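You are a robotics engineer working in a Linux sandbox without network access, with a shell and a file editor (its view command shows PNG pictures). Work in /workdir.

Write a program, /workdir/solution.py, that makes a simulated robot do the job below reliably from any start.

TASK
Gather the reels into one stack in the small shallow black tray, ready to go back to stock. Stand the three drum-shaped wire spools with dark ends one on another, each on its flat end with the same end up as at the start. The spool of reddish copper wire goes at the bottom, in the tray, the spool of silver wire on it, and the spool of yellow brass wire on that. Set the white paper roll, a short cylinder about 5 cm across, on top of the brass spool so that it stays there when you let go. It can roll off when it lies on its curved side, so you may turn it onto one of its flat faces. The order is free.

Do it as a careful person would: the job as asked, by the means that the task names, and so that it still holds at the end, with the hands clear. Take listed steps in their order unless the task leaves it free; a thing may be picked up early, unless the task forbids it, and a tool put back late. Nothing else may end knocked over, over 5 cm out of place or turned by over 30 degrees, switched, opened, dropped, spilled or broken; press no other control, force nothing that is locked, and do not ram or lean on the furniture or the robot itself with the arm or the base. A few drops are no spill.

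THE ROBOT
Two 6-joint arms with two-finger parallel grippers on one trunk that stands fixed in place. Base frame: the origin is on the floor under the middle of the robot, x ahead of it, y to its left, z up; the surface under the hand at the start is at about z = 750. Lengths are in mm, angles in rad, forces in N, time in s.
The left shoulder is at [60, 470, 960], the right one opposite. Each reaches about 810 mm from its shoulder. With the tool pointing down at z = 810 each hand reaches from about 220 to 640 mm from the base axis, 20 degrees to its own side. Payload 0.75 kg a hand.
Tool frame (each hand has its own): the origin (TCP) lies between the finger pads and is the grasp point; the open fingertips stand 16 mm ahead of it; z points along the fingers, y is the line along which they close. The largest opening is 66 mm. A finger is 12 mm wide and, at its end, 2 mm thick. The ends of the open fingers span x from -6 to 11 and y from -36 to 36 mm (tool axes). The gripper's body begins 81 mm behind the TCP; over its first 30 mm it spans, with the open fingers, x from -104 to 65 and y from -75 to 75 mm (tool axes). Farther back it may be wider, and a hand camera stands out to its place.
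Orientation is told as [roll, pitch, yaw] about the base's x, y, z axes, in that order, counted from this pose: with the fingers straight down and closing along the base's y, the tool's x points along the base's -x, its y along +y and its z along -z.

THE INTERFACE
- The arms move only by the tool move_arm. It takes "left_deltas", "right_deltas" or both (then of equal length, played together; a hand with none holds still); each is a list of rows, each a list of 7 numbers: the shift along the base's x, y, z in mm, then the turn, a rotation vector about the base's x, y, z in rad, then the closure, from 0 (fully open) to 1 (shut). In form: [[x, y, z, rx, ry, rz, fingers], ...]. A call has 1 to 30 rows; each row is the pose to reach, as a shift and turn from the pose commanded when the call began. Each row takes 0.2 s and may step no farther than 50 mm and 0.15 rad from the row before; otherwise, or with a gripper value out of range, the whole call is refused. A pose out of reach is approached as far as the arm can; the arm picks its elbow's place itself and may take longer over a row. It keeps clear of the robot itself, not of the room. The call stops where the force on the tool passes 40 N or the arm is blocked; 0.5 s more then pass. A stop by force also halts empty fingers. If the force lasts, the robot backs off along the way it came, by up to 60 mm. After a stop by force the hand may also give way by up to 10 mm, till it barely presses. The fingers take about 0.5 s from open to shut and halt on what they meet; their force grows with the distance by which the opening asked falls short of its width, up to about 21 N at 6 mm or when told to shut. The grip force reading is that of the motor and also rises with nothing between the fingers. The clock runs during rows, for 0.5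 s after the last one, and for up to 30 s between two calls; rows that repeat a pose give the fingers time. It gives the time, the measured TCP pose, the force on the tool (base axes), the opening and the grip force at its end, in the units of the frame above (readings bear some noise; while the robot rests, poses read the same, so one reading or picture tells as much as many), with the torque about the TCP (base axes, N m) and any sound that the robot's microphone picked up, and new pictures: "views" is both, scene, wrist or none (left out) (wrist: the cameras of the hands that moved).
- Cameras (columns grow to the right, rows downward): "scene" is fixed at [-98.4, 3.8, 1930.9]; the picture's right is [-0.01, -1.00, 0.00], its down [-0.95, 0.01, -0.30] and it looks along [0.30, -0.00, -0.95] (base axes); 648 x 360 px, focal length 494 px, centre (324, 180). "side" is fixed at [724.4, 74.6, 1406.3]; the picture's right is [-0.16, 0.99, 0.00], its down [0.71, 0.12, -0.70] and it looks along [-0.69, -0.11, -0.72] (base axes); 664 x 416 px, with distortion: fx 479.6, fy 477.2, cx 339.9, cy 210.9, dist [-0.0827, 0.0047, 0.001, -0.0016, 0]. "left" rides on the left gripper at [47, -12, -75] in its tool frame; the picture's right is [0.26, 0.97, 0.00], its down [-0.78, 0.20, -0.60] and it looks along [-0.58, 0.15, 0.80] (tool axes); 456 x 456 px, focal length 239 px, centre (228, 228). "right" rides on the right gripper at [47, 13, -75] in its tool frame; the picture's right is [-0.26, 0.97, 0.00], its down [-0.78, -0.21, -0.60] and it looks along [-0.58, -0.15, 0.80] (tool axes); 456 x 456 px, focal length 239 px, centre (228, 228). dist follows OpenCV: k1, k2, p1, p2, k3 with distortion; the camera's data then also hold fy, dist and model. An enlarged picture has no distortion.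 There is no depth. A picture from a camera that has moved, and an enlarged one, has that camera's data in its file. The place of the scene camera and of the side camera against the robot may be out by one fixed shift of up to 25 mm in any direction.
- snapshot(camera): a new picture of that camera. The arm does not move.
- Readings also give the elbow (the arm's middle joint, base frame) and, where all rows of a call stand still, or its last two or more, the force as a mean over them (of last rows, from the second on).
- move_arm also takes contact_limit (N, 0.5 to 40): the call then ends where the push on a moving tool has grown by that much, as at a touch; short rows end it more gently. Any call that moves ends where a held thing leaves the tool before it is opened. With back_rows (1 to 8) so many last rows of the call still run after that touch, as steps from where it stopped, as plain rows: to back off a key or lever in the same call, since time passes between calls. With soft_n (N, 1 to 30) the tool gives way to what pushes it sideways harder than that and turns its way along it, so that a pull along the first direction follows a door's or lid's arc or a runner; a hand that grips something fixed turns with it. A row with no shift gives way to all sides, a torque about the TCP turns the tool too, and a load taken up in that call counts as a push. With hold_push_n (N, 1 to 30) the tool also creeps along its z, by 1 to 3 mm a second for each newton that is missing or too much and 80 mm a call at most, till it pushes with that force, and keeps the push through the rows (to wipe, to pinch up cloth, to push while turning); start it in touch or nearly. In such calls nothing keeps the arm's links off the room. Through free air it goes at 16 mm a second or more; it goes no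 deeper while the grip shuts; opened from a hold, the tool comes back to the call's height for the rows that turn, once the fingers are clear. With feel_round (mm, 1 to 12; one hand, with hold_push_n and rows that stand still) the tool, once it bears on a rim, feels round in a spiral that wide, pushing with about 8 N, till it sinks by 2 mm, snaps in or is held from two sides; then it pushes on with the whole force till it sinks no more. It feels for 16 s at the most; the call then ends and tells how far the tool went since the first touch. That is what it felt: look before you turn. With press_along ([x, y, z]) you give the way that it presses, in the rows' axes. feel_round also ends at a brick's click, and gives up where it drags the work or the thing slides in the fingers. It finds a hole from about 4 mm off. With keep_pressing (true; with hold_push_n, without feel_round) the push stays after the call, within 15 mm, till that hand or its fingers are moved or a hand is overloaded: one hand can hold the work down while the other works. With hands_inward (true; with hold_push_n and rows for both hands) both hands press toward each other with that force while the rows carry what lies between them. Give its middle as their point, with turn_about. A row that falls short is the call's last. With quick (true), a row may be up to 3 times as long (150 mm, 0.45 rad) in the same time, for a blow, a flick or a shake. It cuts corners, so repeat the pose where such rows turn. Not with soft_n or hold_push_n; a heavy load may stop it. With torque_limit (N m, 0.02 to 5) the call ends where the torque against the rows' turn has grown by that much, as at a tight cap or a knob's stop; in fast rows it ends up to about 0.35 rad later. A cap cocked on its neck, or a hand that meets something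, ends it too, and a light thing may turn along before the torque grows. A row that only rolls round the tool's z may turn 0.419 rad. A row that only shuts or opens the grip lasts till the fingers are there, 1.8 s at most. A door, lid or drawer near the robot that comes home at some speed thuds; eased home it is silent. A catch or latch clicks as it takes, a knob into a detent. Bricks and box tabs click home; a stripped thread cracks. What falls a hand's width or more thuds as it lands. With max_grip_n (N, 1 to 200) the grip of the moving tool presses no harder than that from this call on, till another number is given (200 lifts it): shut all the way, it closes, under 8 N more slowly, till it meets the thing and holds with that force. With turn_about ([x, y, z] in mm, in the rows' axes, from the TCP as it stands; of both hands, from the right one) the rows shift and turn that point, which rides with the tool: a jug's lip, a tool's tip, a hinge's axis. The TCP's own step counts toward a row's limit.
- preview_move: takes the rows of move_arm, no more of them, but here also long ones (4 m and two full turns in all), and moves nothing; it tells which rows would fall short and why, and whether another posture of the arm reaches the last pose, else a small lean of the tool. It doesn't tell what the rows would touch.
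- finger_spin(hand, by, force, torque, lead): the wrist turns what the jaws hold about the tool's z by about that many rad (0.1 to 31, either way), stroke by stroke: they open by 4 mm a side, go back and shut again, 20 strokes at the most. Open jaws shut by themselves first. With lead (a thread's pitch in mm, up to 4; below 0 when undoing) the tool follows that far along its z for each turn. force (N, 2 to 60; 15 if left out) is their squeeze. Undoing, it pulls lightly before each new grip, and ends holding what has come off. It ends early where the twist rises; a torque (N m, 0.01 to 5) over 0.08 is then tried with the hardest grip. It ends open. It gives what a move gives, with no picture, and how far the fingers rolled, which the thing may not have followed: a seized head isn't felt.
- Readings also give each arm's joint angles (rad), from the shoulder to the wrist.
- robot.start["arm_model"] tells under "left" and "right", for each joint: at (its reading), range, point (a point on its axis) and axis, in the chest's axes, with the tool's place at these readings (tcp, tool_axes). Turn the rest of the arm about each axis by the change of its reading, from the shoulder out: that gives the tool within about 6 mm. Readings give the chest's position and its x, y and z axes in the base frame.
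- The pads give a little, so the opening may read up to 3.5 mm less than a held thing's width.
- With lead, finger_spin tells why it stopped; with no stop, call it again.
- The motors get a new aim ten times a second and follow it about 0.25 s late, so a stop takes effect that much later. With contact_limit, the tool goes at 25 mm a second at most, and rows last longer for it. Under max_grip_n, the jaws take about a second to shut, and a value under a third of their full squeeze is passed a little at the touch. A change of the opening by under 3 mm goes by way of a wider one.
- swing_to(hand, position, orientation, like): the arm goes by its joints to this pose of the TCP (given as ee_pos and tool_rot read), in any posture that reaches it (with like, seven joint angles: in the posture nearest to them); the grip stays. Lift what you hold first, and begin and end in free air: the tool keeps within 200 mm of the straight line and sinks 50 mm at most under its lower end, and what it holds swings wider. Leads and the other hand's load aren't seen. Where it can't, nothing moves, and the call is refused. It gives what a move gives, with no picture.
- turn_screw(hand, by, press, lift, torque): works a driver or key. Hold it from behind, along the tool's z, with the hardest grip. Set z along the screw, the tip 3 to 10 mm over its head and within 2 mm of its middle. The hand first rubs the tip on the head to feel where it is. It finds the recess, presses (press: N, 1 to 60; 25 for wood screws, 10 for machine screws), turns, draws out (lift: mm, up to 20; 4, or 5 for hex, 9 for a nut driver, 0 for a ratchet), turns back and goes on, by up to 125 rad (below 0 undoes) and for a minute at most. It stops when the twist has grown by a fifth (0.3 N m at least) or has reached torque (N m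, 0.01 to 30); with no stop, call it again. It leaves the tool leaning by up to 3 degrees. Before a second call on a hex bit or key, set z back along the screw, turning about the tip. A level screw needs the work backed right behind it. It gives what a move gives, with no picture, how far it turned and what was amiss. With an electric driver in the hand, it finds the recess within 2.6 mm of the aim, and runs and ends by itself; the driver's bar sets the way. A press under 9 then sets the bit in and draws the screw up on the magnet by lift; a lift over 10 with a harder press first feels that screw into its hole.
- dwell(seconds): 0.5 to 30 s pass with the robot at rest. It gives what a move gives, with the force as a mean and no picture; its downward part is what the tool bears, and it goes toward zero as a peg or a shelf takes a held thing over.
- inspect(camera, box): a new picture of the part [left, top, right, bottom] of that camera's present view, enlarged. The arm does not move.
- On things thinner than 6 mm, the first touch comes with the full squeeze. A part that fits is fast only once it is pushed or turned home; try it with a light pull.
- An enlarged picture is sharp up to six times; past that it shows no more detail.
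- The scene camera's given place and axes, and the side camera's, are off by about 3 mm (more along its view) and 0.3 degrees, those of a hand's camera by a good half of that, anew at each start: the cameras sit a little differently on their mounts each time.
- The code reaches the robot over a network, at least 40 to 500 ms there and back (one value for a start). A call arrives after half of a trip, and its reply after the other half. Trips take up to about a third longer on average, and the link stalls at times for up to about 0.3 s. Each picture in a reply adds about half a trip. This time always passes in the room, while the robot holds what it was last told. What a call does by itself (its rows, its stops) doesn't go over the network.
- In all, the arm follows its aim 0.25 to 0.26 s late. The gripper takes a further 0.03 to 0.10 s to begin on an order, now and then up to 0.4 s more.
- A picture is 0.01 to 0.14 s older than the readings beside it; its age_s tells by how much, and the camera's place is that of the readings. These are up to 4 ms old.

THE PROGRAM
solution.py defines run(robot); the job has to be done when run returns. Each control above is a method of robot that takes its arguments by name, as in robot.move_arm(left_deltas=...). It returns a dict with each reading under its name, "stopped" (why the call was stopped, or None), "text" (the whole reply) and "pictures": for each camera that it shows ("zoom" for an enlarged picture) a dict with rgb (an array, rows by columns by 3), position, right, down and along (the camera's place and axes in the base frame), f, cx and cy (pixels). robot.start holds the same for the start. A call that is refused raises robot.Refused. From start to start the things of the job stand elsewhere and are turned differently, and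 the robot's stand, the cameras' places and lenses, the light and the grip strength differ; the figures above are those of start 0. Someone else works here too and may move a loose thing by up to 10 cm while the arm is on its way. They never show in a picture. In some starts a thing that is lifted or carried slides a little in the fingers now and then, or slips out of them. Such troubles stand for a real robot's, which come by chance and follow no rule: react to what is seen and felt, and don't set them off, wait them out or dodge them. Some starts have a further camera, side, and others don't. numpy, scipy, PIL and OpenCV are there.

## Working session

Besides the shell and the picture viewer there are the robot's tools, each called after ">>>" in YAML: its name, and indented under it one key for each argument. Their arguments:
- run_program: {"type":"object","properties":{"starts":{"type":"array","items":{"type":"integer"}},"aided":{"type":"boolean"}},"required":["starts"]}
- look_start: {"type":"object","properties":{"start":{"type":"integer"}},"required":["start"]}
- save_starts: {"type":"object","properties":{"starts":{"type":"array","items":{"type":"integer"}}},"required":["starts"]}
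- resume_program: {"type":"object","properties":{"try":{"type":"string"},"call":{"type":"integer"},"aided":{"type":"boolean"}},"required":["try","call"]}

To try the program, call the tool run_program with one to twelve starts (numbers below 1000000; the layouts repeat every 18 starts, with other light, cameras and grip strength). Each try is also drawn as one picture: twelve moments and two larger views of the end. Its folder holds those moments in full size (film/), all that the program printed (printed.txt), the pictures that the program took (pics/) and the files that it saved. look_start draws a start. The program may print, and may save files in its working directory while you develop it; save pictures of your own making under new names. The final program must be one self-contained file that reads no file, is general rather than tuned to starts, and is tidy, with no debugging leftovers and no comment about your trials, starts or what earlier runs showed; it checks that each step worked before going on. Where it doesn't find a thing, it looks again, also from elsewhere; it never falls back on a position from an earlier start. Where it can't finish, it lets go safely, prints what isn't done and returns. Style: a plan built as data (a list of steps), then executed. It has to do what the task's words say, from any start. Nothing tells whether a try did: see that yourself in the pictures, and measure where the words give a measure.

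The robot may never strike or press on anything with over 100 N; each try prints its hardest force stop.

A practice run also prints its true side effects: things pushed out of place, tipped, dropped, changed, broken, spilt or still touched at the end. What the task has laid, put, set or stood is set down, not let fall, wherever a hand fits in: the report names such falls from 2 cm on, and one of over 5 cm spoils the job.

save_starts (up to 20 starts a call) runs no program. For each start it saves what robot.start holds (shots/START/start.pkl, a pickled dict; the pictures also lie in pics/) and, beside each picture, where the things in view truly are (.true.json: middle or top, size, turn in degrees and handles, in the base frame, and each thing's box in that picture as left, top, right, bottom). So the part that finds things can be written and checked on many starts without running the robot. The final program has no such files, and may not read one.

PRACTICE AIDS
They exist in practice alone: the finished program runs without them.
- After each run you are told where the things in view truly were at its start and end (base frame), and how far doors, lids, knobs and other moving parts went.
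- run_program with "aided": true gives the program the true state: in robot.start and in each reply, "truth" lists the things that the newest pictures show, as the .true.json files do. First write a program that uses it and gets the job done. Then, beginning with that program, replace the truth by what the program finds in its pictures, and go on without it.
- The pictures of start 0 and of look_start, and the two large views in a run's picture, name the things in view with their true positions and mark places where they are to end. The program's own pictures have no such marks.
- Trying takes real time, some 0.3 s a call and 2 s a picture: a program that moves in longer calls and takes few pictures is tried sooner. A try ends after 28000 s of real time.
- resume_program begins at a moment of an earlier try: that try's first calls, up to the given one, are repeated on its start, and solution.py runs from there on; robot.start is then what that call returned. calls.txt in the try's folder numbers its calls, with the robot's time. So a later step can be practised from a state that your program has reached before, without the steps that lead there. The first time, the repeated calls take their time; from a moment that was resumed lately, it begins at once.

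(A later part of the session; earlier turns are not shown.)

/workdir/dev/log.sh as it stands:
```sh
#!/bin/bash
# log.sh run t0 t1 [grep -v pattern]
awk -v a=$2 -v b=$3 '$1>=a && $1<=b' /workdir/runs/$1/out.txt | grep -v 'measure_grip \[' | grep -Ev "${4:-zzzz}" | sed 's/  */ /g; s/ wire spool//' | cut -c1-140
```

>>> run_program:
  starts: [22,23,24,25,26,27,28,29]
  aided: true

```text
start 22: the program ran to its end; ended at 246 s after 128 calls; force stops 0; side effects: none; picture: runs/010_start22/film.png
truly, at the start (base frame, mm): copper wire spool middle [387.0, 120.0, 763.0], turned 129.0 degrees; black tray top [505.0, 59.0, 754.0], turned 87.0 degrees; silver wire spool middle [343.0, -59.0, 763.0], turned 73.0 degrees; brass wire spool middle [433.0, 285.0, 763.0], turned 52.0 degrees; tag roll middle [475.0, -215.0, 775.0], turned -41.0 degrees; coin middle [572.0, 138.0, 751.0], turned -90.0 degrees; malachite wrapped pendant middle [570.0, 365.0, 754.0], turned -90.0 degrees; black tray middle [505.0, 59.0, 758.0], turned 87.0 degrees; coin middle [598.0, 115.0, 751.0], turned -20.0 degrees; coin middle [626.0, 142.0, 751.0], turned 50.0 degrees; box lid middle [645.0, 415.0, 797.0], turned -90.0 degrees; rubber stamp middle [685.0, 155.0, 789.0], turned 0.0 degrees; bench scale tare button middle [599.0, -45.0, 769.0], slid to -0.0 (shut 0.0, open 2.0); gift box middle [645.0, 415.0, 773.0], turned -90.0 degrees; order card middle [705.0, 265.0, 751.0], turned -90.0 degrees; rose quartz wrapped pendant middle [570.0, 480.0, 754.0], turned -90.0 degrees
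truly, at the end (base frame, mm): copper wire spool middle [507.0, 57.0, 767.0], turned 115.0 degrees; black tray top [505.0, 59.0, 754.0], turned 87.0 degrees; silver wire spool middle [509.0, 56.0, 793.0], turned 92.0 degrees; brass wire spool middle [510.0, 56.0, 819.0], turned 20.0 degrees; tag roll middle [508.0, 57.0, 852.0], turned 167.0 degrees; malachite wrapped pendant middle [570.0, 365.0, 754.0], turned -90.0 degrees; rose quartz wrapped pendant middle [570.0, 480.0, 754.0], turned -90.0 degrees; cash box key middle [591.0, -259.0, 796.0], turned to 0.0 degrees (shut 0.0, open 90.0); garnet wrapped pendant middle [576.0, 509.0, 754.0], turned -90.0 degrees; box lid middle [645.0, 415.0, 797.0], turned -90.0 degrees; gift box middle [645.0, 415.0, 773.0], turned -90.0 degrees; lid of the cash box middle [662.0, -255.0, 828.0], turned to -0.0 degrees (shut 0.0, open 100.0); turquoise wrapped pendant middle [572.0, 627.0, 754.0], turned -90.0 degrees; water jug middle [660.0, 565.0, 822.0], turned 110.0 degrees
truly, parts that move: bench scale tare button slides from 0 (shut) to 2 (open) mm: -0 at the start, -0 to -0 on the way, -0 at the end; cash box key turns from 0 (shut) to 90 (open) degrees: 0 at the start, 0 to 0 on the way, 0 at the end; lid of the cash box turns from 0 (shut) to 100 (open) degrees: -0 at the start, -0 to -0 on the way, -0 at the end; turntable switch turns from -12 (shut) to 12 (open) degrees: -12 at the start, -12 to -12 on the way, -12 at the end
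The stack stands.

start 23: the program ran to its end; ended at 167 s after 105 calls; force stops 0; side effects: none; picture: runs/010_start23/film.png
truly, at the start (base frame, mm): copper wire spool middle [337.0, -15.0, 763.0], turned -55.0 degrees; black tray top [454.0, -120.0, 754.0], turned 92.0 degrees; silver wire spool middle [313.0, -156.0, 763.0], turned 63.0 degrees; brass wire spool middle [372.0, 96.0, 763.0], turned 24.0 degrees; tag roll middle [455.0, -296.0, 775.0], turned -69.0 degrees; coin middle [522.0, -12.0, 751.0], turned -90.0 degrees; black tray middle [454.0, -120.0, 758.0], turned 92.0 degrees; malachite wrapped pendant middle [520.0, 215.0, 754.0], turned -90.0 degrees; bench scale tare button middle [549.0, -195.0, 769.0], slid to -0.0 (shut 0.0, open 2.0); coin middle [548.0, -35.0, 751.0], turned -20.0 degrees; coin middle [576.0, -8.0, 751.0], turned 50.0 degrees; rubber stamp middle [635.0, 5.0, 789.0], turned 0.0 degrees; box lid middle [595.0, 265.0, 797.0], turned -90.0 degrees; cash box key middle [541.0, -409.0, 796.0], turned to 0.0 degrees (shut 0.0, open 90.0); gift box middle [595.0, 265.0, 773.0], turned -90.0 degrees; order card middle [655.0, 115.0, 751.0], turned -90.0 degrees
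truly, at the end (base frame, mm): copper wire spool middle [454.0, -118.0, 767.0], turned -89.0 degrees; black tray top [454.0, -120.0, 754.0], turned 93.0 degrees; silver wire spool middle [455.0, -119.0, 793.0], turned 37.0 degrees; brass wire spool middle [375.0, 178.0, 763.0], turned 23.0 degrees; tag roll middle [455.0, -296.0, 775.0], turned -69.0 degrees; cash box key middle [541.0, -409.0, 796.0], turned to 0.0 degrees (shut 0.0, open 90.0); garnet wrapped pendant middle [526.0, 359.0, 754.0], turned -90.0 degrees; rose quartz wrapped pendant middle [520.0, 330.0, 754.0], turned -90.0 degrees; turquoise wrapped pendant middle [522.0, 477.0, 754.0], turned -90.0 degrees; water jug middle [610.0, 415.0, 822.0], turned 110.0 degrees; lid of the cash box middle [612.0, -405.0, 828.0], turned to -0.0 degrees (shut 0.0, open 100.0); jewellery brush middle [540.0, 560.0, 767.0], turned -90.0 degrees; malachite wrapped pendant middle [520.0, 215.0, 754.0], turned -90.0 degrees; box lid middle [595.0, 265.0, 797.0], turned -90.0 degrees; cash box middle [608.0, -405.0, 777.0], turned -90.0 degrees; bench scale tare button middle [549.0, -195.0, 769.0], slid to -0.0 (shut 0.0, open 2.0)
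truly, parts that move: bench scale tare button slides from 0 (shut) to 2 (open) mm: -0 at the start, -0 to -0 on the way, -0 at the end; cash box key turns from 0 (shut) to 90 (open) degrees: 0 at the start, 0 to 0 on the way, 0 at the end; lid of the cash box turns from 0 (shut) to 100 (open) degrees: -0 at the start, -0 to -0 on the way, -0 at the end; turntable switch turns from -12 (shut) to 12 (open) degrees: -12 at the start, -12 to -12 on the way, -12 at the end
While trying to stand the brass spool on the silver spool: the brass spool is not where it was.
While trying to stand the brass spool on the silver spool: no arm can take the brass spool to the silver spool.
While trying to stand the brass spool on the silver spool: no arm can take the brass spool to the silver spool.
While trying to stand the brass spool on the silver spool: no arm can take the brass spool to the silver spool.
While trying to stand the brass spool on the silver spool: no arm can take the brass spool to the silver spool.
While trying to stand the brass spool on the silver spool: no arm can take the brass spool to the silver spool.
While trying to stand the brass spool on the silver spool: no arm can take the brass spool to the silver spool.
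While trying to stand the brass spool on the silver spool: no arm can take the brass spool to the silver spool.
Not done: free the hands; stand the brass spool on the silver spool; stand the roll on the brass spool.

start 24: the program ran to its end; ended at 263 s after 131 calls; force stops 0; side effects: none; picture: runs/010_start24/film.png
truly, at the start (base frame, mm): copper wire spool middle [306.0, 214.0, 763.0], turned 35.0 degrees; black tray top [425.0, 24.0, 754.0], turned 152.0 degrees; silver wire spool middle [285.0, -37.0, 763.0], turned -174.0 degrees; brass wire spool middle [406.0, 237.0, 763.0], turned 163.0 degrees; tag roll middle [473.0, -113.0, 775.0], turned -107.0 degrees; box lid middle [595.0, 365.0, 797.0], turned -90.0 degrees; malachite wrapped pendant middle [520.0, 315.0, 754.0], turned -90.0 degrees; black tray middle [425.0, 24.0, 758.0], turned 152.0 degrees; gift box middle [595.0, 365.0, 773.0], turned -90.0 degrees; rose quartz wrapped pendant middle [520.0, 430.0, 754.0], turned -90.0 degrees; garnet wrapped pendant middle [526.0, 459.0, 754.0], turned -90.0 degrees; bench scale tare button middle [549.0, -95.0, 769.0], slid to -0.0 (shut 0.0, open 2.0); water jug middle [610.0, 515.0, 822.0], turned 110.0 degrees; coin middle [522.0, 88.0, 751.0], turned -90.0 degrees; order card middle [655.0, 215.0, 751.0], turned -90.0 degrees; coin middle [548.0, 65.0, 751.0], turned -20.0 degrees
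truly, at the end (base frame, mm): copper wire spool middle [427.0, 23.0, 767.0], turned 48.0 degrees; black tray top [425.0, 24.0, 754.0], turned 152.0 degrees; silver wire spool middle [426.0, 23.0, 793.0], turned -141.0 degrees; brass wire spool middle [424.0, 24.0, 819.0], turned 112.0 degrees; tag roll middle [424.0, 24.0, 852.0], turned 147.0 degrees; cash box key middle [541.0, -309.0, 796.0], turned to 0.0 degrees (shut 0.0, open 90.0); rose quartz wrapped pendant middle [520.0, 430.0, 754.0], turned -90.0 degrees; garnet wrapped pendant middle [526.0, 459.0, 754.0], turned -90.0 degrees; malachite wrapped pendant middle [520.0, 315.0, 754.0], turned -90.0 degrees; lid of the cash box middle [612.0, -305.0, 828.0], turned to -0.0 degrees (shut 0.0, open 100.0); box lid middle [595.0, 365.0, 797.0], turned -90.0 degrees; water jug middle [610.0, 515.0, 822.0], turned 110.0 degrees; gift box middle [595.0, 365.0, 773.0], turned -90.0 degrees; cash box middle [608.0, -305.0, 777.0], turned -90.0 degrees; jewellery brush middle [540.0, 660.0, 767.0], turned -90.0 degrees
truly, parts that move: bench scale tare button slides from 0 (shut) to 2 (open) mm: -0 at the start, -0 to -0 on the way, -0 at the end; cash box key turns from 0 (shut) to 90 (open) degrees: 0 at the start, 0 to 0 on the way, 0 at the end; lid of the cash box turns from 0 (shut) to 100 (open) degrees: -0 at the start, -0 to -0 on the way, -0 at the end; turntable switch turns from -12 (shut) to 12 (open) degrees: -12 at the start, -12 to -12 on the way, -12 at the end
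The stack stands.

start 25: the program ran to its end; ended at 241 s after 140 calls; force stops 0; side effects: none; picture: runs/010_start25/film.png
truly, at the start (base frame, mm): copper wire spool middle [248.0, 127.0, 763.0], turned -31.0 degrees; black tray top [376.0, 86.0, 754.0], turned 115.0 degrees; silver wire spool middle [227.0, -81.0, 763.0], turned 53.0 degrees; brass wire spool middle [357.0, 235.0, 763.0], turned -158.0 degrees; tag roll middle [424.0, -48.0, 775.0], turned -122.0 degrees; bench scale tare button middle [499.0, -95.0, 769.0], slid to -0.0 (shut 0.0, open 2.0); black tray middle [376.0, 86.0, 758.0], turned 115.0 degrees; coin middle [472.0, 88.0, 751.0], turned -90.0 degrees; coin middle [498.0, 65.0, 751.0], turned -20.0 degrees; bench scale middle [585.0, -40.0, 759.0], turned -90.0 degrees; coin middle [526.0, 92.0, 751.0], turned 50.0 degrees; cash box key middle [491.0, -309.0, 796.0], turned to 0.0 degrees (shut 0.0, open 90.0); malachite wrapped pendant middle [470.0, 315.0, 754.0], turned -90.0 degrees; rubber stamp middle [585.0, 105.0, 789.0], turned 0.0 degrees; box lid middle [545.0, 365.0, 797.0], turned -90.0 degrees; lid of the cash box middle [562.0, -305.0, 828.0], turned to -0.0 degrees (shut 0.0, open 100.0)
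truly, at the end (base frame, mm): copper wire spool middle [377.0, 85.0, 767.0], turned -21.0 degrees; black tray top [376.0, 86.0, 754.0], turned 115.0 degrees; silver wire spool middle [377.0, 85.0, 793.0], turned -39.0 degrees; brass wire spool middle [377.0, 86.0, 819.0], turned -169.0 degrees; tag roll middle [378.0, 87.0, 852.0], turned -51.0 degrees; cash box key middle [491.0, -309.0, 796.0], turned to 0.0 degrees (shut 0.0, open 90.0); rose quartz wrapped pendant middle [470.0, 430.0, 754.0], turned -90.0 degrees; garnet wrapped pendant middle [476.0, 459.0, 754.0], turned -90.0 degrees; malachite wrapped pendant middle [470.0, 315.0, 754.0], turned -90.0 degrees; box lid middle [545.0, 365.0, 797.0], turned -90.0 degrees; lid of the cash box middle [562.0, -305.0, 828.0], turned to -0.0 degrees (shut 0.0, open 100.0); water jug middle [560.0, 515.0, 822.0], turned 110.0 degrees; gift box middle [545.0, 365.0, 773.0], turned -90.0 degrees; turquoise wrapped pendant middle [472.0, 578.0, 754.0], turned -90.0 degrees; cash box middle [558.0, -305.0, 777.0], turned -90.0 degrees; jewellery brush middle [490.0, 660.0, 767.0], turned -90.0 degrees
truly, parts that move: bench scale tare button slides from 0 (shut) to 2 (open) mm: -0 at the start, -0 to -0 on the way, -0 at the end; cash box key turns from 0 (shut) to 90 (open) degrees: 0 at the start, 0 to 0 on the way, 0 at the end; lid of the cash box turns from 0 (shut) to 100 (open) degrees: -0 at the start, -0 to -0 on the way, -0 at the end; turntable switch turns from -12 (shut) to 12 (open) degrees: -12 at the start, -12 to -12 on the way, -12 at the end
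While trying to stand the copper spool on the tray: the copper spool is not where it was.
The stack stands.

start 26: the program ran to its end; ended at 261 s after 128 calls; force stops 0; side effects: none; picture: runs/010_start26/film.png
truly, at the start (base frame, mm): copper wire spool middle [252.0, 92.0, 763.0], turned -125.0 degrees; black tray top [378.0, -16.0, 754.0], turned -107.0 degrees; silver wire spool middle [241.0, -140.0, 763.0], turned 63.0 degrees; brass wire spool middle [340.0, 110.0, 763.0], turned -90.0 degrees; tag roll middle [386.0, -252.0, 775.0], turned -173.0 degrees; bench scale tare button middle [499.0, -195.0, 769.0], slid to -0.0 (shut 0.0, open 2.0); malachite wrapped pendant middle [470.0, 215.0, 754.0], turned -90.0 degrees; box lid middle [545.0, 265.0, 797.0], turned -90.0 degrees; black tray middle [378.0, -16.0, 758.0], turned -107.0 degrees; coin middle [498.0, -35.0, 751.0], turned -20.0 degrees; gift box middle [545.0, 265.0, 773.0], turned -90.0 degrees; coin middle [472.0, -12.0, 751.0], turned -90.0 degrees; bench scale middle [585.0, -140.0, 759.0], turned -90.0 degrees; rose quartz wrapped pendant middle [470.0, 330.0, 754.0], turned -90.0 degrees; cash box key middle [491.0, -409.0, 796.0], turned to 0.0 degrees (shut 0.0, open 90.0); coin middle [526.0, -8.0, 751.0], turned 50.0 degrees
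truly, at the end (base frame, mm): copper wire spool middle [377.0, -15.0, 767.0], turned 133.0 degrees; black tray top [378.0, -16.0, 754.0], turned -107.0 degrees; silver wire spool middle [378.0, -17.0, 793.0], turned -12.0 degrees; brass wire spool middle [379.0, -18.0, 819.0], turned -112.0 degrees; tag roll middle [382.0, -17.0, 852.0], turned -175.0 degrees; cash box key middle [491.0, -409.0, 796.0], turned to 0.0 degrees (shut 0.0, open 90.0); garnet wrapped pendant middle [476.0, 359.0, 754.0], turned -90.0 degrees; turquoise wrapped pendant middle [472.0, 477.0, 754.0], turned -90.0 degrees; rose quartz wrapped pendant middle [470.0, 330.0, 754.0], turned -90.0 degrees; lid of the cash box middle [562.0, -405.0, 828.0], turned to -0.0 degrees (shut 0.0, open 100.0); water jug middle [560.0, 415.0, 822.0], turned 110.0 degrees; jewellery brush middle [490.0, 560.0, 767.0], turned -90.0 degrees; box lid middle [545.0, 265.0, 797.0], turned -90.0 degrees; cash box middle [558.0, -405.0, 777.0], turned -90.0 degrees; malachite wrapped pendant middle [470.0, 215.0, 754.0], turned -90.0 degrees; bench scale tare button middle [499.0, -195.0, 769.0], slid to -0.0 (shut 0.0, open 2.0)
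truly, parts that move: bench scale tare button slides from 0 (shut) to 2 (open) mm: -0 at the start, -0 to -0 on the way, -0 at the end; cash box key turns from 0 (shut) to 90 (open) degrees: 0 at the start, 0 to 0 on the way, 0 at the end; lid of the cash box turns from 0 (shut) to 100 (open) degrees: -0 at the start, -0 to -0 on the way, -0 at the end; turntable switch turns from -12 (shut) to 12 (open) degrees: -12 at the start, -12 to -12 on the way, -12 at the end
The stack stands.

start 27: the program ran to its end; ended at 234 s after 141 calls; force stops 0; side effects: none; picture: runs/010_start27/film.png
truly, at the start (base frame, mm): copper wire spool middle [233.0, 89.0, 763.0], turned 2.0 degrees; black tray top [391.0, 33.0, 754.0], turned -73.0 degrees; silver wire spool middle [222.0, -124.0, 763.0], turned -41.0 degrees; brass wire spool middle [294.0, 175.0, 763.0], turned 152.0 degrees; tag roll middle [235.0, -262.0, 775.0], turned -31.0 degrees; malachite wrapped pendant middle [470.0, 215.0, 754.0], turned -90.0 degrees; box lid middle [545.0, 265.0, 797.0], turned -90.0 degrees; rose quartz wrapped pendant middle [470.0, 330.0, 754.0], turned -90.0 degrees; gift box middle [545.0, 265.0, 773.0], turned -90.0 degrees; black tray middle [391.0, 33.0, 758.0], turned -73.0 degrees; garnet wrapped pendant middle [476.0, 359.0, 754.0], turned -90.0 degrees; water jug middle [560.0, 415.0, 822.0], turned 110.0 degrees; coin middle [472.0, -12.0, 751.0], turned -90.0 degrees; order card middle [605.0, 115.0, 751.0], turned -90.0 degrees; coin middle [498.0, -35.0, 751.0], turned -20.0 degrees; bench scale tare button middle [499.0, -195.0, 769.0], slid to -0.0 (shut 0.0, open 2.0)
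truly, at the end (base frame, mm): copper wire spool middle [391.0, 33.0, 767.0], turned 32.0 degrees; black tray top [391.0, 33.0, 754.0], turned -73.0 degrees; silver wire spool middle [392.0, 34.0, 793.0], turned -133.0 degrees; brass wire spool middle [392.0, 32.0, 819.0], turned 151.0 degrees; tag roll middle [394.0, 32.0, 852.0], turned -14.0 degrees; cash box key middle [491.0, -409.0, 796.0], turned to 0.0 degrees (shut 0.0, open 90.0); garnet wrapped pendant middle [476.0, 359.0, 754.0], turned -90.0 degrees; rose quartz wrapped pendant middle [470.0, 330.0, 754.0], turned -90.0 degrees; turquoise wrapped pendant middle [472.0, 477.0, 754.0], turned -90.0 degrees; lid of the cash box middle [562.0, -405.0, 828.0], turned to -0.0 degrees (shut 0.0, open 100.0); water jug middle [560.0, 415.0, 822.0], turned 110.0 degrees; jewellery brush middle [490.0, 560.0, 767.0], turned -90.0 degrees; box lid middle [545.0, 265.0, 797.0], turned -90.0 degrees; cash box middle [558.0, -405.0, 777.0], turned -90.0 degrees; malachite wrapped pendant middle [470.0, 215.0, 754.0], turned -90.0 degrees; gift box middle [545.0, 265.0, 773.0], turned -90.0 degrees
truly, parts that move: bench scale tare button slides from 0 (shut) to 2 (open) mm: -0 at the start, -0 to -0 on the way, -0 at the end; lid of the cash box turns from 0 (shut) to 100 (open) degrees: -0 at the start, -0 to -0 on the way, -0 at the end; turntable switch turns from -12 (shut) to 12 (open) degrees: -12 at the start, -12 to -12 on the way, -12 at the end; cash box key turns from 0 (shut) to 90 (open) degrees: 0 at the start, 0 to 0 on the way, 0 at the end
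While trying to stand the copper spool on the tray: no arm can take the copper spool to the tray.
The stack stands.

start 28: the program ran to its end; ended at 429 s after 235 calls; force stops 0; side effects: none; picture: runs/010_start28/film.png
truly, at the start (base frame, mm): copper wire spool middle [324.0, 27.0, 763.0], turned -179.0 degrees; black tray top [448.0, -20.0, 754.0], turned -73.0 degrees; silver wire spool middle [352.0, -226.0, 763.0], turned -157.0 degrees; brass wire spool middle [408.0, 133.0, 763.0], turned 171.0 degrees; tag roll middle [463.0, -216.0, 775.0], turned 96.0 degrees; bench scale tare button middle [549.0, -145.0, 769.0], slid to -0.0 (shut 0.0, open 2.0); black tray middle [448.0, -20.0, 758.0], turned -73.0 degrees; cash box key middle [541.0, -359.0, 796.0], turned to 0.0 degrees (shut 0.0, open 90.0); coin middle [522.0, 38.0, 751.0], turned -90.0 degrees; lid of the cash box middle [612.0, -355.0, 828.0], turned to -0.0 degrees (shut 0.0, open 100.0); coin middle [548.0, 15.0, 751.0], turned -20.0 degrees; bench scale middle [635.0, -90.0, 759.0], turned -90.0 degrees; coin middle [576.0, 42.0, 751.0], turned 50.0 degrees; cash box middle [608.0, -355.0, 777.0], turned -90.0 degrees; malachite wrapped pendant middle [520.0, 265.0, 754.0], turned -90.0 degrees; rubber stamp middle [635.0, 55.0, 789.0], turned 0.0 degrees
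truly, at the end (base frame, mm): copper wire spool middle [447.0, -21.0, 767.0], turned 169.0 degrees; black tray top [447.0, -20.0, 754.0], turned -73.0 degrees; silver wire spool middle [448.0, -21.0, 793.0], turned -113.0 degrees; brass wire spool middle [448.0, -20.0, 819.0], turned -162.0 degrees; tag roll middle [449.0, -19.0, 852.0], turned 56.0 degrees; cash box key middle [541.0, -359.0, 796.0], turned to 0.0 degrees (shut 0.0, open 90.0); rose quartz wrapped pendant middle [520.0, 380.0, 754.0], turned -90.0 degrees; lid of the cash box middle [612.0, -355.0, 828.0], turned to -0.0 degrees (shut 0.0, open 100.0); turquoise wrapped pendant middle [522.0, 527.0, 754.0], turned -90.0 degrees; malachite wrapped pendant middle [520.0, 265.0, 754.0], turned -90.0 degrees; box lid middle [595.0, 315.0, 797.0], turned -90.0 degrees; cash box middle [608.0, -355.0, 777.0], turned -90.0 degrees; jewellery brush middle [540.0, 610.0, 767.0], turned -90.0 degrees; water jug middle [647.0, 500.0, 822.0], turned 108.0 degrees; bench scale tare button middle [549.0, -145.0, 769.0], slid to -0.0 (shut 0.0, open 2.0)
truly, parts that move: bench scale tare button slides from 0 (shut) to 2 (open) mm: -0 at the start, -0 to -0 on the way, -0 at the end; cash box key turns from 0 (shut) to 90 (open) degrees: 0 at the start, 0 to 0 on the way, 0 at the end; lid of the cash box turns from 0 (shut) to 100 (open) degrees: -0 at the start, -0 to -0 on the way, -0 at the end; print key of the tag printer slides from 0 (shut) to 2 (open) mm: -0 at the start, -0 to -0 on the way, -0 at the end; start key of the ultrasonic cleaner slides from 0 (shut) to 2 (open) mm: -0 at the start, -0 to -0 on the way, -0 at the end; turntable switch turns from -12 (shut) to 12 (open) degrees: -12 at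 the start, -12 to -12 on the way, -12 at the end
While trying to stand the copper spool on the tray: the tray is no longer under the copper spool.
While trying to stand the copper spool on the tray: the tray is no longer under the copper spool.
The stack stands.

start 29: the program ran to its end; ended at 272 s after 136 calls; force stops 0; side effects: none; picture: runs/010_start29/film.png
truly, at the start (base frame, mm): copper wire spool middle [287.0, 97.0, 763.0], turned 16.0 degrees; black tray top [456.0, 26.0, 754.0], turned -79.0 degrees; silver wire spool middle [386.0, -111.0, 763.0], turned -152.0 degrees; brass wire spool middle [411.0, 225.0, 763.0], turned 90.0 degrees; tag roll middle [465.0, -302.0, 775.0], turned -154.0 degrees; malachite wrapped pendant middle [520.0, 265.0, 754.0], turned -90.0 degrees; black tray middle [456.0, 26.0, 758.0], turned -79.0 degrees; coin middle [522.0, 38.0, 751.0], turned -90.0 degrees; box lid middle [595.0, 315.0, 797.0], turned -90.0 degrees; rose quartz wrapped pendant middle [520.0, 380.0, 754.0], turned -90.0 degrees; coin middle [548.0, 15.0, 751.0], turned -20.0 degrees; gift box middle [595.0, 315.0, 773.0], turned -90.0 degrees; coin middle [576.0, 42.0, 751.0], turned 50.0 degrees; garnet wrapped pendant middle [526.0, 409.0, 754.0], turned -90.0 degrees; rubber stamp middle [635.0, 55.0, 789.0], turned 0.0 degrees; order card middle [655.0, 165.0, 751.0], turned -90.0 degrees
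truly, at the end (base frame, mm): copper wire spool middle [457.0, 25.0, 767.0], turned 28.0 degrees; black tray top [456.0, 26.0, 754.0], turned -79.0 degrees; silver wire spool middle [457.0, 27.0, 793.0], turned -141.0 degrees; brass wire spool middle [457.0, 26.0, 819.0], turned 42.0 degrees; tag roll middle [457.0, 26.0, 852.0], turned 146.0 degrees; cash box key middle [541.0, -359.0, 796.0], turned to 0.0 degrees (shut 0.0, open 90.0); rose quartz wrapped pendant middle [520.0, 380.0, 754.0], turned -90.0 degrees; garnet wrapped pendant middle [526.0, 409.0, 754.0], turned -90.0 degrees; lid of the cash box middle [612.0, -355.0, 828.0], turned to -0.0 degrees (shut 0.0, open 100.0); turquoise wrapped pendant middle [522.0, 528.0, 754.0], turned -90.0 degrees; malachite wrapped pendant middle [520.0, 265.0, 754.0], turned -90.0 degrees; water jug middle [610.0, 465.0, 822.0], turned 110.0 degrees; box lid middle [595.0, 315.0, 797.0], turned -90.0 degrees; cash box middle [608.0, -355.0, 777.0], turned -90.0 degrees; gift box middle [595.0, 315.0, 773.0], turned -90.0 degrees; jewellery brush middle [540.0, 610.0, 767.0], turned -90.0 degrees
truly, parts that move: bench scale tare button slides from 0 (shut) to 2 (open) mm: -0 at the start, -0 to -0 on the way, -0 at the end; cash box key turns from 0 (shut) to 90 (open) degrees: 0 at the start, 0 to 0 on the way, 0 at the end; lid of the cash box turns from 0 (shut) to 100 (open) degrees: -0 at the start, -0 to -0 on the way, -0 at the end; turntable switch turns from -12 (shut) to 12 (open) degrees: -12 at the start, -12 to -12 on the way, -12 at the end
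While trying to stand the silver spool on the copper spool: the silver spool is not where it was.
The stack stands.
```

```bash
cd /workdir; echo == 28; dev/log.sh 010_start28 40 175 'creep|approach|Finger' | cut -c1-112 | head -64; echo == 27; grep -E "PREVIEW|PRINT| take " runs/010_start27/out.txt | sed 's/  */ /g' | cut -c1-170 | head -16; echo == 25; grep -B4 "PRINT While" runs/010_start25/out.txt | sed 's/  */ /g' | cut -c1-120; grep -l jug runs/010_start28/pics/*.json 2>/dev/null | head -3; ls runs/010_start28 | grep -v -E '^[fv][0-9]' 
```

```text
== 28
 47 travel l to [498 345 895] off [-0.5 1.9 4.2] 0.5deg gap 66.0
 47 v011 fit_resting Roll sup 0.49 seen 1.00 d [9.0 -0.7 -13.6] [2.1 -0.1 -2.2] sd [10.0 10.0 6.0]
 53 travel l to [518 234 895] off [0.2 0.1 4.7] 0.5deg gap 66.0
 53 v012 fit_resting Roll sup 0.51 seen 1.00 d [10.7 9.1 -17.7] [-0.2 -2.7 -3.6] sd [10.0 10.0 6.0]
 61 travel l to [573 430 895] off [-1.3 -6.6 -0.6] 0.4deg gap 65.5
 61 v013 fit_resting Roll sup 0.38 seen 1.00 d [-4.4 12.5 13.6] [-2.5 0.0 0.1] sd [10.0 10.0 6.0]
 68 travel l to [177 380 980] off [1.8 0.9 1.8] 0.4deg gap 66.0
 74 travel l to [214 212 980] off [-0.3 1.1 1.8] 0.4deg gap 66.0
 74 v014 fit_resting Roll sup 0.23 seen 1.00 d [-5.1 14.9 8.8] [0.9 -1.8 -5.2] sd [10.0 10.0 6.0]
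 74 v015 fit_resting Roll sup 0.21 seen 0.84 d [0.5 1.5 1.1] [0.4 -0.8 -3.6] sd [10.0 10.0 6.0]
 74 v016 fit_resting Roll sup 0.22 seen 1.00 d [-3.1 10.2 3.0] [0.9 -2.0 -5.7] sd [10.0 10.0 6.0]
 74 v017 fit_resting Roll sup 0.24 seen 1.00 d [-2.6 3.3 1.6] [0.2 -1.2 -4.8] sd [10.0 10.0 6.0]
 74 v018 fit_resting Roll sup 0.21 seen 1.00 d [-3.6 0.7 -4.0] [0.6 -0.8 8.2] sd [10.0 10.0 6.0]
 74 v019 fit_resting Roll sup 0.20 seen 1.00 d [-2.6 7.8 10.6] [0.3 -0.0 -2.1] sd [10.0 10.0 6.0]
 84 travel l to [233 21 980] off [-0.7 2.4 4.8] 0.4deg gap 66.0
 84 v020 fit_resting Roll sup 0.41 seen 0.46 d [-0.2 -2.3 0.8] [1.6 -0.0 -1.6] sd [10.0 10.0 6.0]
 84 v021 fit_resting Roll sup 0.40 seen 0.46 d [-3.8 2.8 5.8] [0.3 -0.0 -1.9] sd [10.0 10.0 6.0]
 84 v022 fit_resting Roll sup 0.32 seen 0.61 d [-0.2 -0.3 -3.3] [0.8 -3.7 -2.1] sd [10.0 10.0 6.0]
 84 v023 fit_resting Roll sup 0.37 seen 0.46 d [0.1 -3.6 -2.5] [-1.3 0.0 -2.5] sd [10.0 10.0 6.0]
 84 v024 fit_resting Roll sup 0.49 seen 0.51 d [2.3 5.5 2.9] [-0.3 -7.6 -2.3] sd [10.0 10.0 6.0]
 84 v025 fit_resting Roll sup 0.20 seen 1.00 d [-1.4 3.6 9.2] [-0.1 -2.6 -2.3] sd [10.0 10.0 6.0]
 101 travel r to [177 -379 980] off [-0.2 2.1 1.0] 0.4deg gap 66.0
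 106 travel r to [331 -352 980] off [-2.7 -0.3 0.0] 0.4deg gap 66.0
 106 v026 fit_resting Roll sup 0.91 seen 0.87 d [-0.3 0.0 1.3] [0.5 0.1 -8.2] sd [10.0 10.0 6.0]
 106 examine [459 -213 776]
 111 travel r to [350 -283 895] off [0.1 -2.0 -1.5] 0.3deg gap 66.0
 111 v027 fit_resting Roll sup 0.89 seen 1.00 d [-1.9 0.4 0.9] [0.4 0.1 6.6] sd [10.0 10.0 6.0]
 111 take right yaw 0.48 tilt 0.45 tip 0.0 copper spool
 117 travel r to [324 25 845] off [0.8 -2.1 2.3] 0.6deg gap 66.0
 117 v028 measure Spool sup 0.84 seen 0.81 d [0.5 -0.4 -2.1] [-0.4 0.0 -0.0] sd [9.2 7.3 5.3]
 120 v029 measure Spool sup 0.77 seen 1.00 d [0.1 -0.0 -0.1] [-0.1 -0.1 0.2] sd [1.8 1.8 2.3]
 123 lower z off -2.5 gap 66.0 F [-3.3, -9.9, 5.3]
 124 set_fingers gap 55.4 grip 33.1 at [325.0 24.7 772.2]
 127 TRUTH copper [324.0, 24.0, 781.0] -179.0
 127 v030 measure_grip Spool sup 0.71 seen 0.78 d [0.2 0.5 0.5] [-0.0 0.1 -0.0] sd [2.2 1.3 2.5]
 127 set_on right yaw 0.48 tilt 0.45 tip 0.0 tray
 130 TRUTH copper [416.0, -31.0, 809.0] 168.0
 130 travel r to [419 -29 831] off [-3.0 -3.2 -11.6] 1.3deg gap 55.4
 130 v031 measure_grip Spool sup 0.73 seen 0.77 d [-0.1 0.0 0.0] [0.1 0.0 -0.0] sd [2.4 1.0 2.5]
 130 v032 measure Tray sup 0.73 seen 0.41 d [0.4 -0.3 0.5] [0.3 -0.4 0.2] sd [3.5 3.7 2.7]
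 133 TRUTH copper [444.0, -23.0, 787.0] 168.0
 133 travel r to [448 -21 802] off [-3.4 -2.9 -5.2] 0.9deg gap 55.4
 135 TRUTH copper [447.0, -21.0, 776.0] 168.0
 135 v033 measure_grip Spool sup 0.66 seen 0.78 d [-0.0 -0.0 0.1] [-0.0 -0.1 0.0] sd [2.4 1.0 2.5]
 135 v034 measure Tray sup 0.81 seen 0.36 d [0.7 -0.5 -0.2] [-0.2 -0.8 0.7] sd [2.1 2.3 2.7]
 137 TRUTH copper [449.0, -19.0, 767.0] 168.0
 137 lower z off 1.2 gap 55.4 F [-4.5, -5.9, 7.8]
 137 v035 measure_grip Spool sup 0.61 seen 0.78 d [0.0 -0.0 -0.1] [0.0 0.2 -0.0] sd [2.4 1.0 2.5]
 137 v036 measure Tray sup 0.77 seen 0.24 d [0.7 -0.1 -0.0] [0.0 -0.6 -0.1] sd [1.2 1.5 1.5]
 137 PRINT While trying to stand the copper spool on the tray: the tray is no longer under the copper spool.
 137 free_hands 
 141 TRUTH copper [325.0, 27.0, 785.0] -179.0
 141 travel r to [324 25 797] off [0.5 -0.2 -2.7] 0.6deg gap 55.4
 144 TRUTH copper [326.0, 28.0, 763.0] -179.0
 145 lower z off 0.8 gap 55.4 F [-4.4, -8.8, 11.8]
 148 set_fingers gap 66.0 grip 0.0 at [326.1 27.5 772.5]
 156 travel r to [260 -91 980] off [-0.5 1.4 -2.4] 0.2deg gap 66.0
 156 v037 fit_resting Spool sup 0.79 seen 1.00 d [-0.4 -0.1 1.0] [0.1 0.0 -0.0] sd [10.0 10.0 6.0]
 156 examine [322 26 764]
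 162 travel r to [261 -89 895] off [0.1 -0.2 0.7] 0.1deg gap 66.0
 162 v038 fit_resting Spool sup 0.82 seen 1.00 d [-0.5 -0.5 1.0] [-0.0 0.1 0.0] sd [10.0 10.0 6.0]
 162 check_pile 
 165 travel r to [360 -121 874] off [-1.3 -0.8 -1.2] 0.3deg gap 66.0
 165 v039 measure Tray sup 0.89 seen 1.00 d [-0.1 -0.3 1.0] [-0.0 -0.3 -0.6] sd [5.5 5.3 3.4]
== 27
 37 PREVIEW left hand would fall short: row 1, 2 (row 1: the arm would meet the other arm; short by 29.0 mm and 0.192 rad; no clear posture reaches the last pose 
 37 PREVIEW left hand would fall short: row 1, 2 (row 1: the arm would meet the other arm; short by 22.0 mm and 0.017 rad; another posture of the arm reaches the 
 37 PREVIEW left hand would fall short: row 1, 2 (row 1: the arm would meet the other arm; short by 37.0 mm and 0.035 rad; no clear posture reaches the last pose 
 37 PREVIEW left hand would fall short: row 1, 2 (row 1: the arm would meet the other arm; short by 22.0 mm and 0.052 rad; another posture of the arm reaches the 
 37 PREVIEW left hand would fall short: row 1, 2 (row 1: the arm would meet the other arm; short by 20.0 mm and 0.035 rad; another posture of the arm reaches the 
 37 PREVIEW left hand would fall short: row 1, 2 (row 1: the arm would meet the other arm; short by 54.0 mm and 0.035 rad; no clear posture reaches the last pose 
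 37 PREVIEW left hand would fall short: row 1, 2 (row 1: the arm would meet the other arm; short by 27.0 mm and 0.192 rad; no clear posture reaches the last pose 
 37 PREVIEW left hand would fall short: row 1, 2 (row 1: the arm would meet the other arm; short by 33.0 mm and 0.052 rad; no clear posture reaches the last pose 
 37 PREVIEW left hand would fall short: row 1, 2 (row 1: the arm would meet the other arm; short by 47.0 mm and 0.052 rad; no clear posture reaches the last pose 
 37 PREVIEW left hand would fall short: row 1, 2 (row 1: the arm would meet the other arm; short by 27.0 mm and 0.07 rad; no clear posture reaches the last pose f
 37 PREVIEW left hand would fall short: row 1, 2 (row 1: the arm would meet the other arm; short by 35.0 mm and 0.07 rad; no clear posture reaches the last pose f
 37 PREVIEW left hand would fall short: row 1, 2 (row 1: the arm would meet the other arm; short by 42.0 mm and 0.017 rad; no clear posture reaches the last pose 
 37 PRINT While trying to stand the copper spool on the tray: no arm can take the copper spool to the tray.
 44 PREVIEW left hand would fall short: row 1 (row 1: the arm would meet the other arm; short by 11.0 mm and 0.07 rad; another posture of the arm reaches the last
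 44 take left yaw -0.25 tilt 0.00 tip 0.0 copper spool
 87 take right yaw 2.92 tilt 0.45 tip 0.0 silver spool
== 25
 43 v012 measure Spool sup 0.88 seen 1.00 d [-3.8 -2.0 -1.7] [0.3 -0.4 1.8] sd [7.6 5.7 4.6]
 46 TRUTH copper wire spool [283.0, 56.0, 763.0] -32.0
 46 approach l off [0.1 0.7 -0.3] (tool y 0.6) 0.1deg
 46 v013 measure Spool sup 0.03 seen 1.00 d [-0.2 0.4 -0.8] [-0.2 -0.1 0.3] sd [1.6 1.7 1.9]
 46 PRINT While trying to stand the copper spool on the tray: the copper spool is not where it was.
calls.txt
film
film.png
moves.pkl
out.txt
pics
printed.txt
solution.py
```

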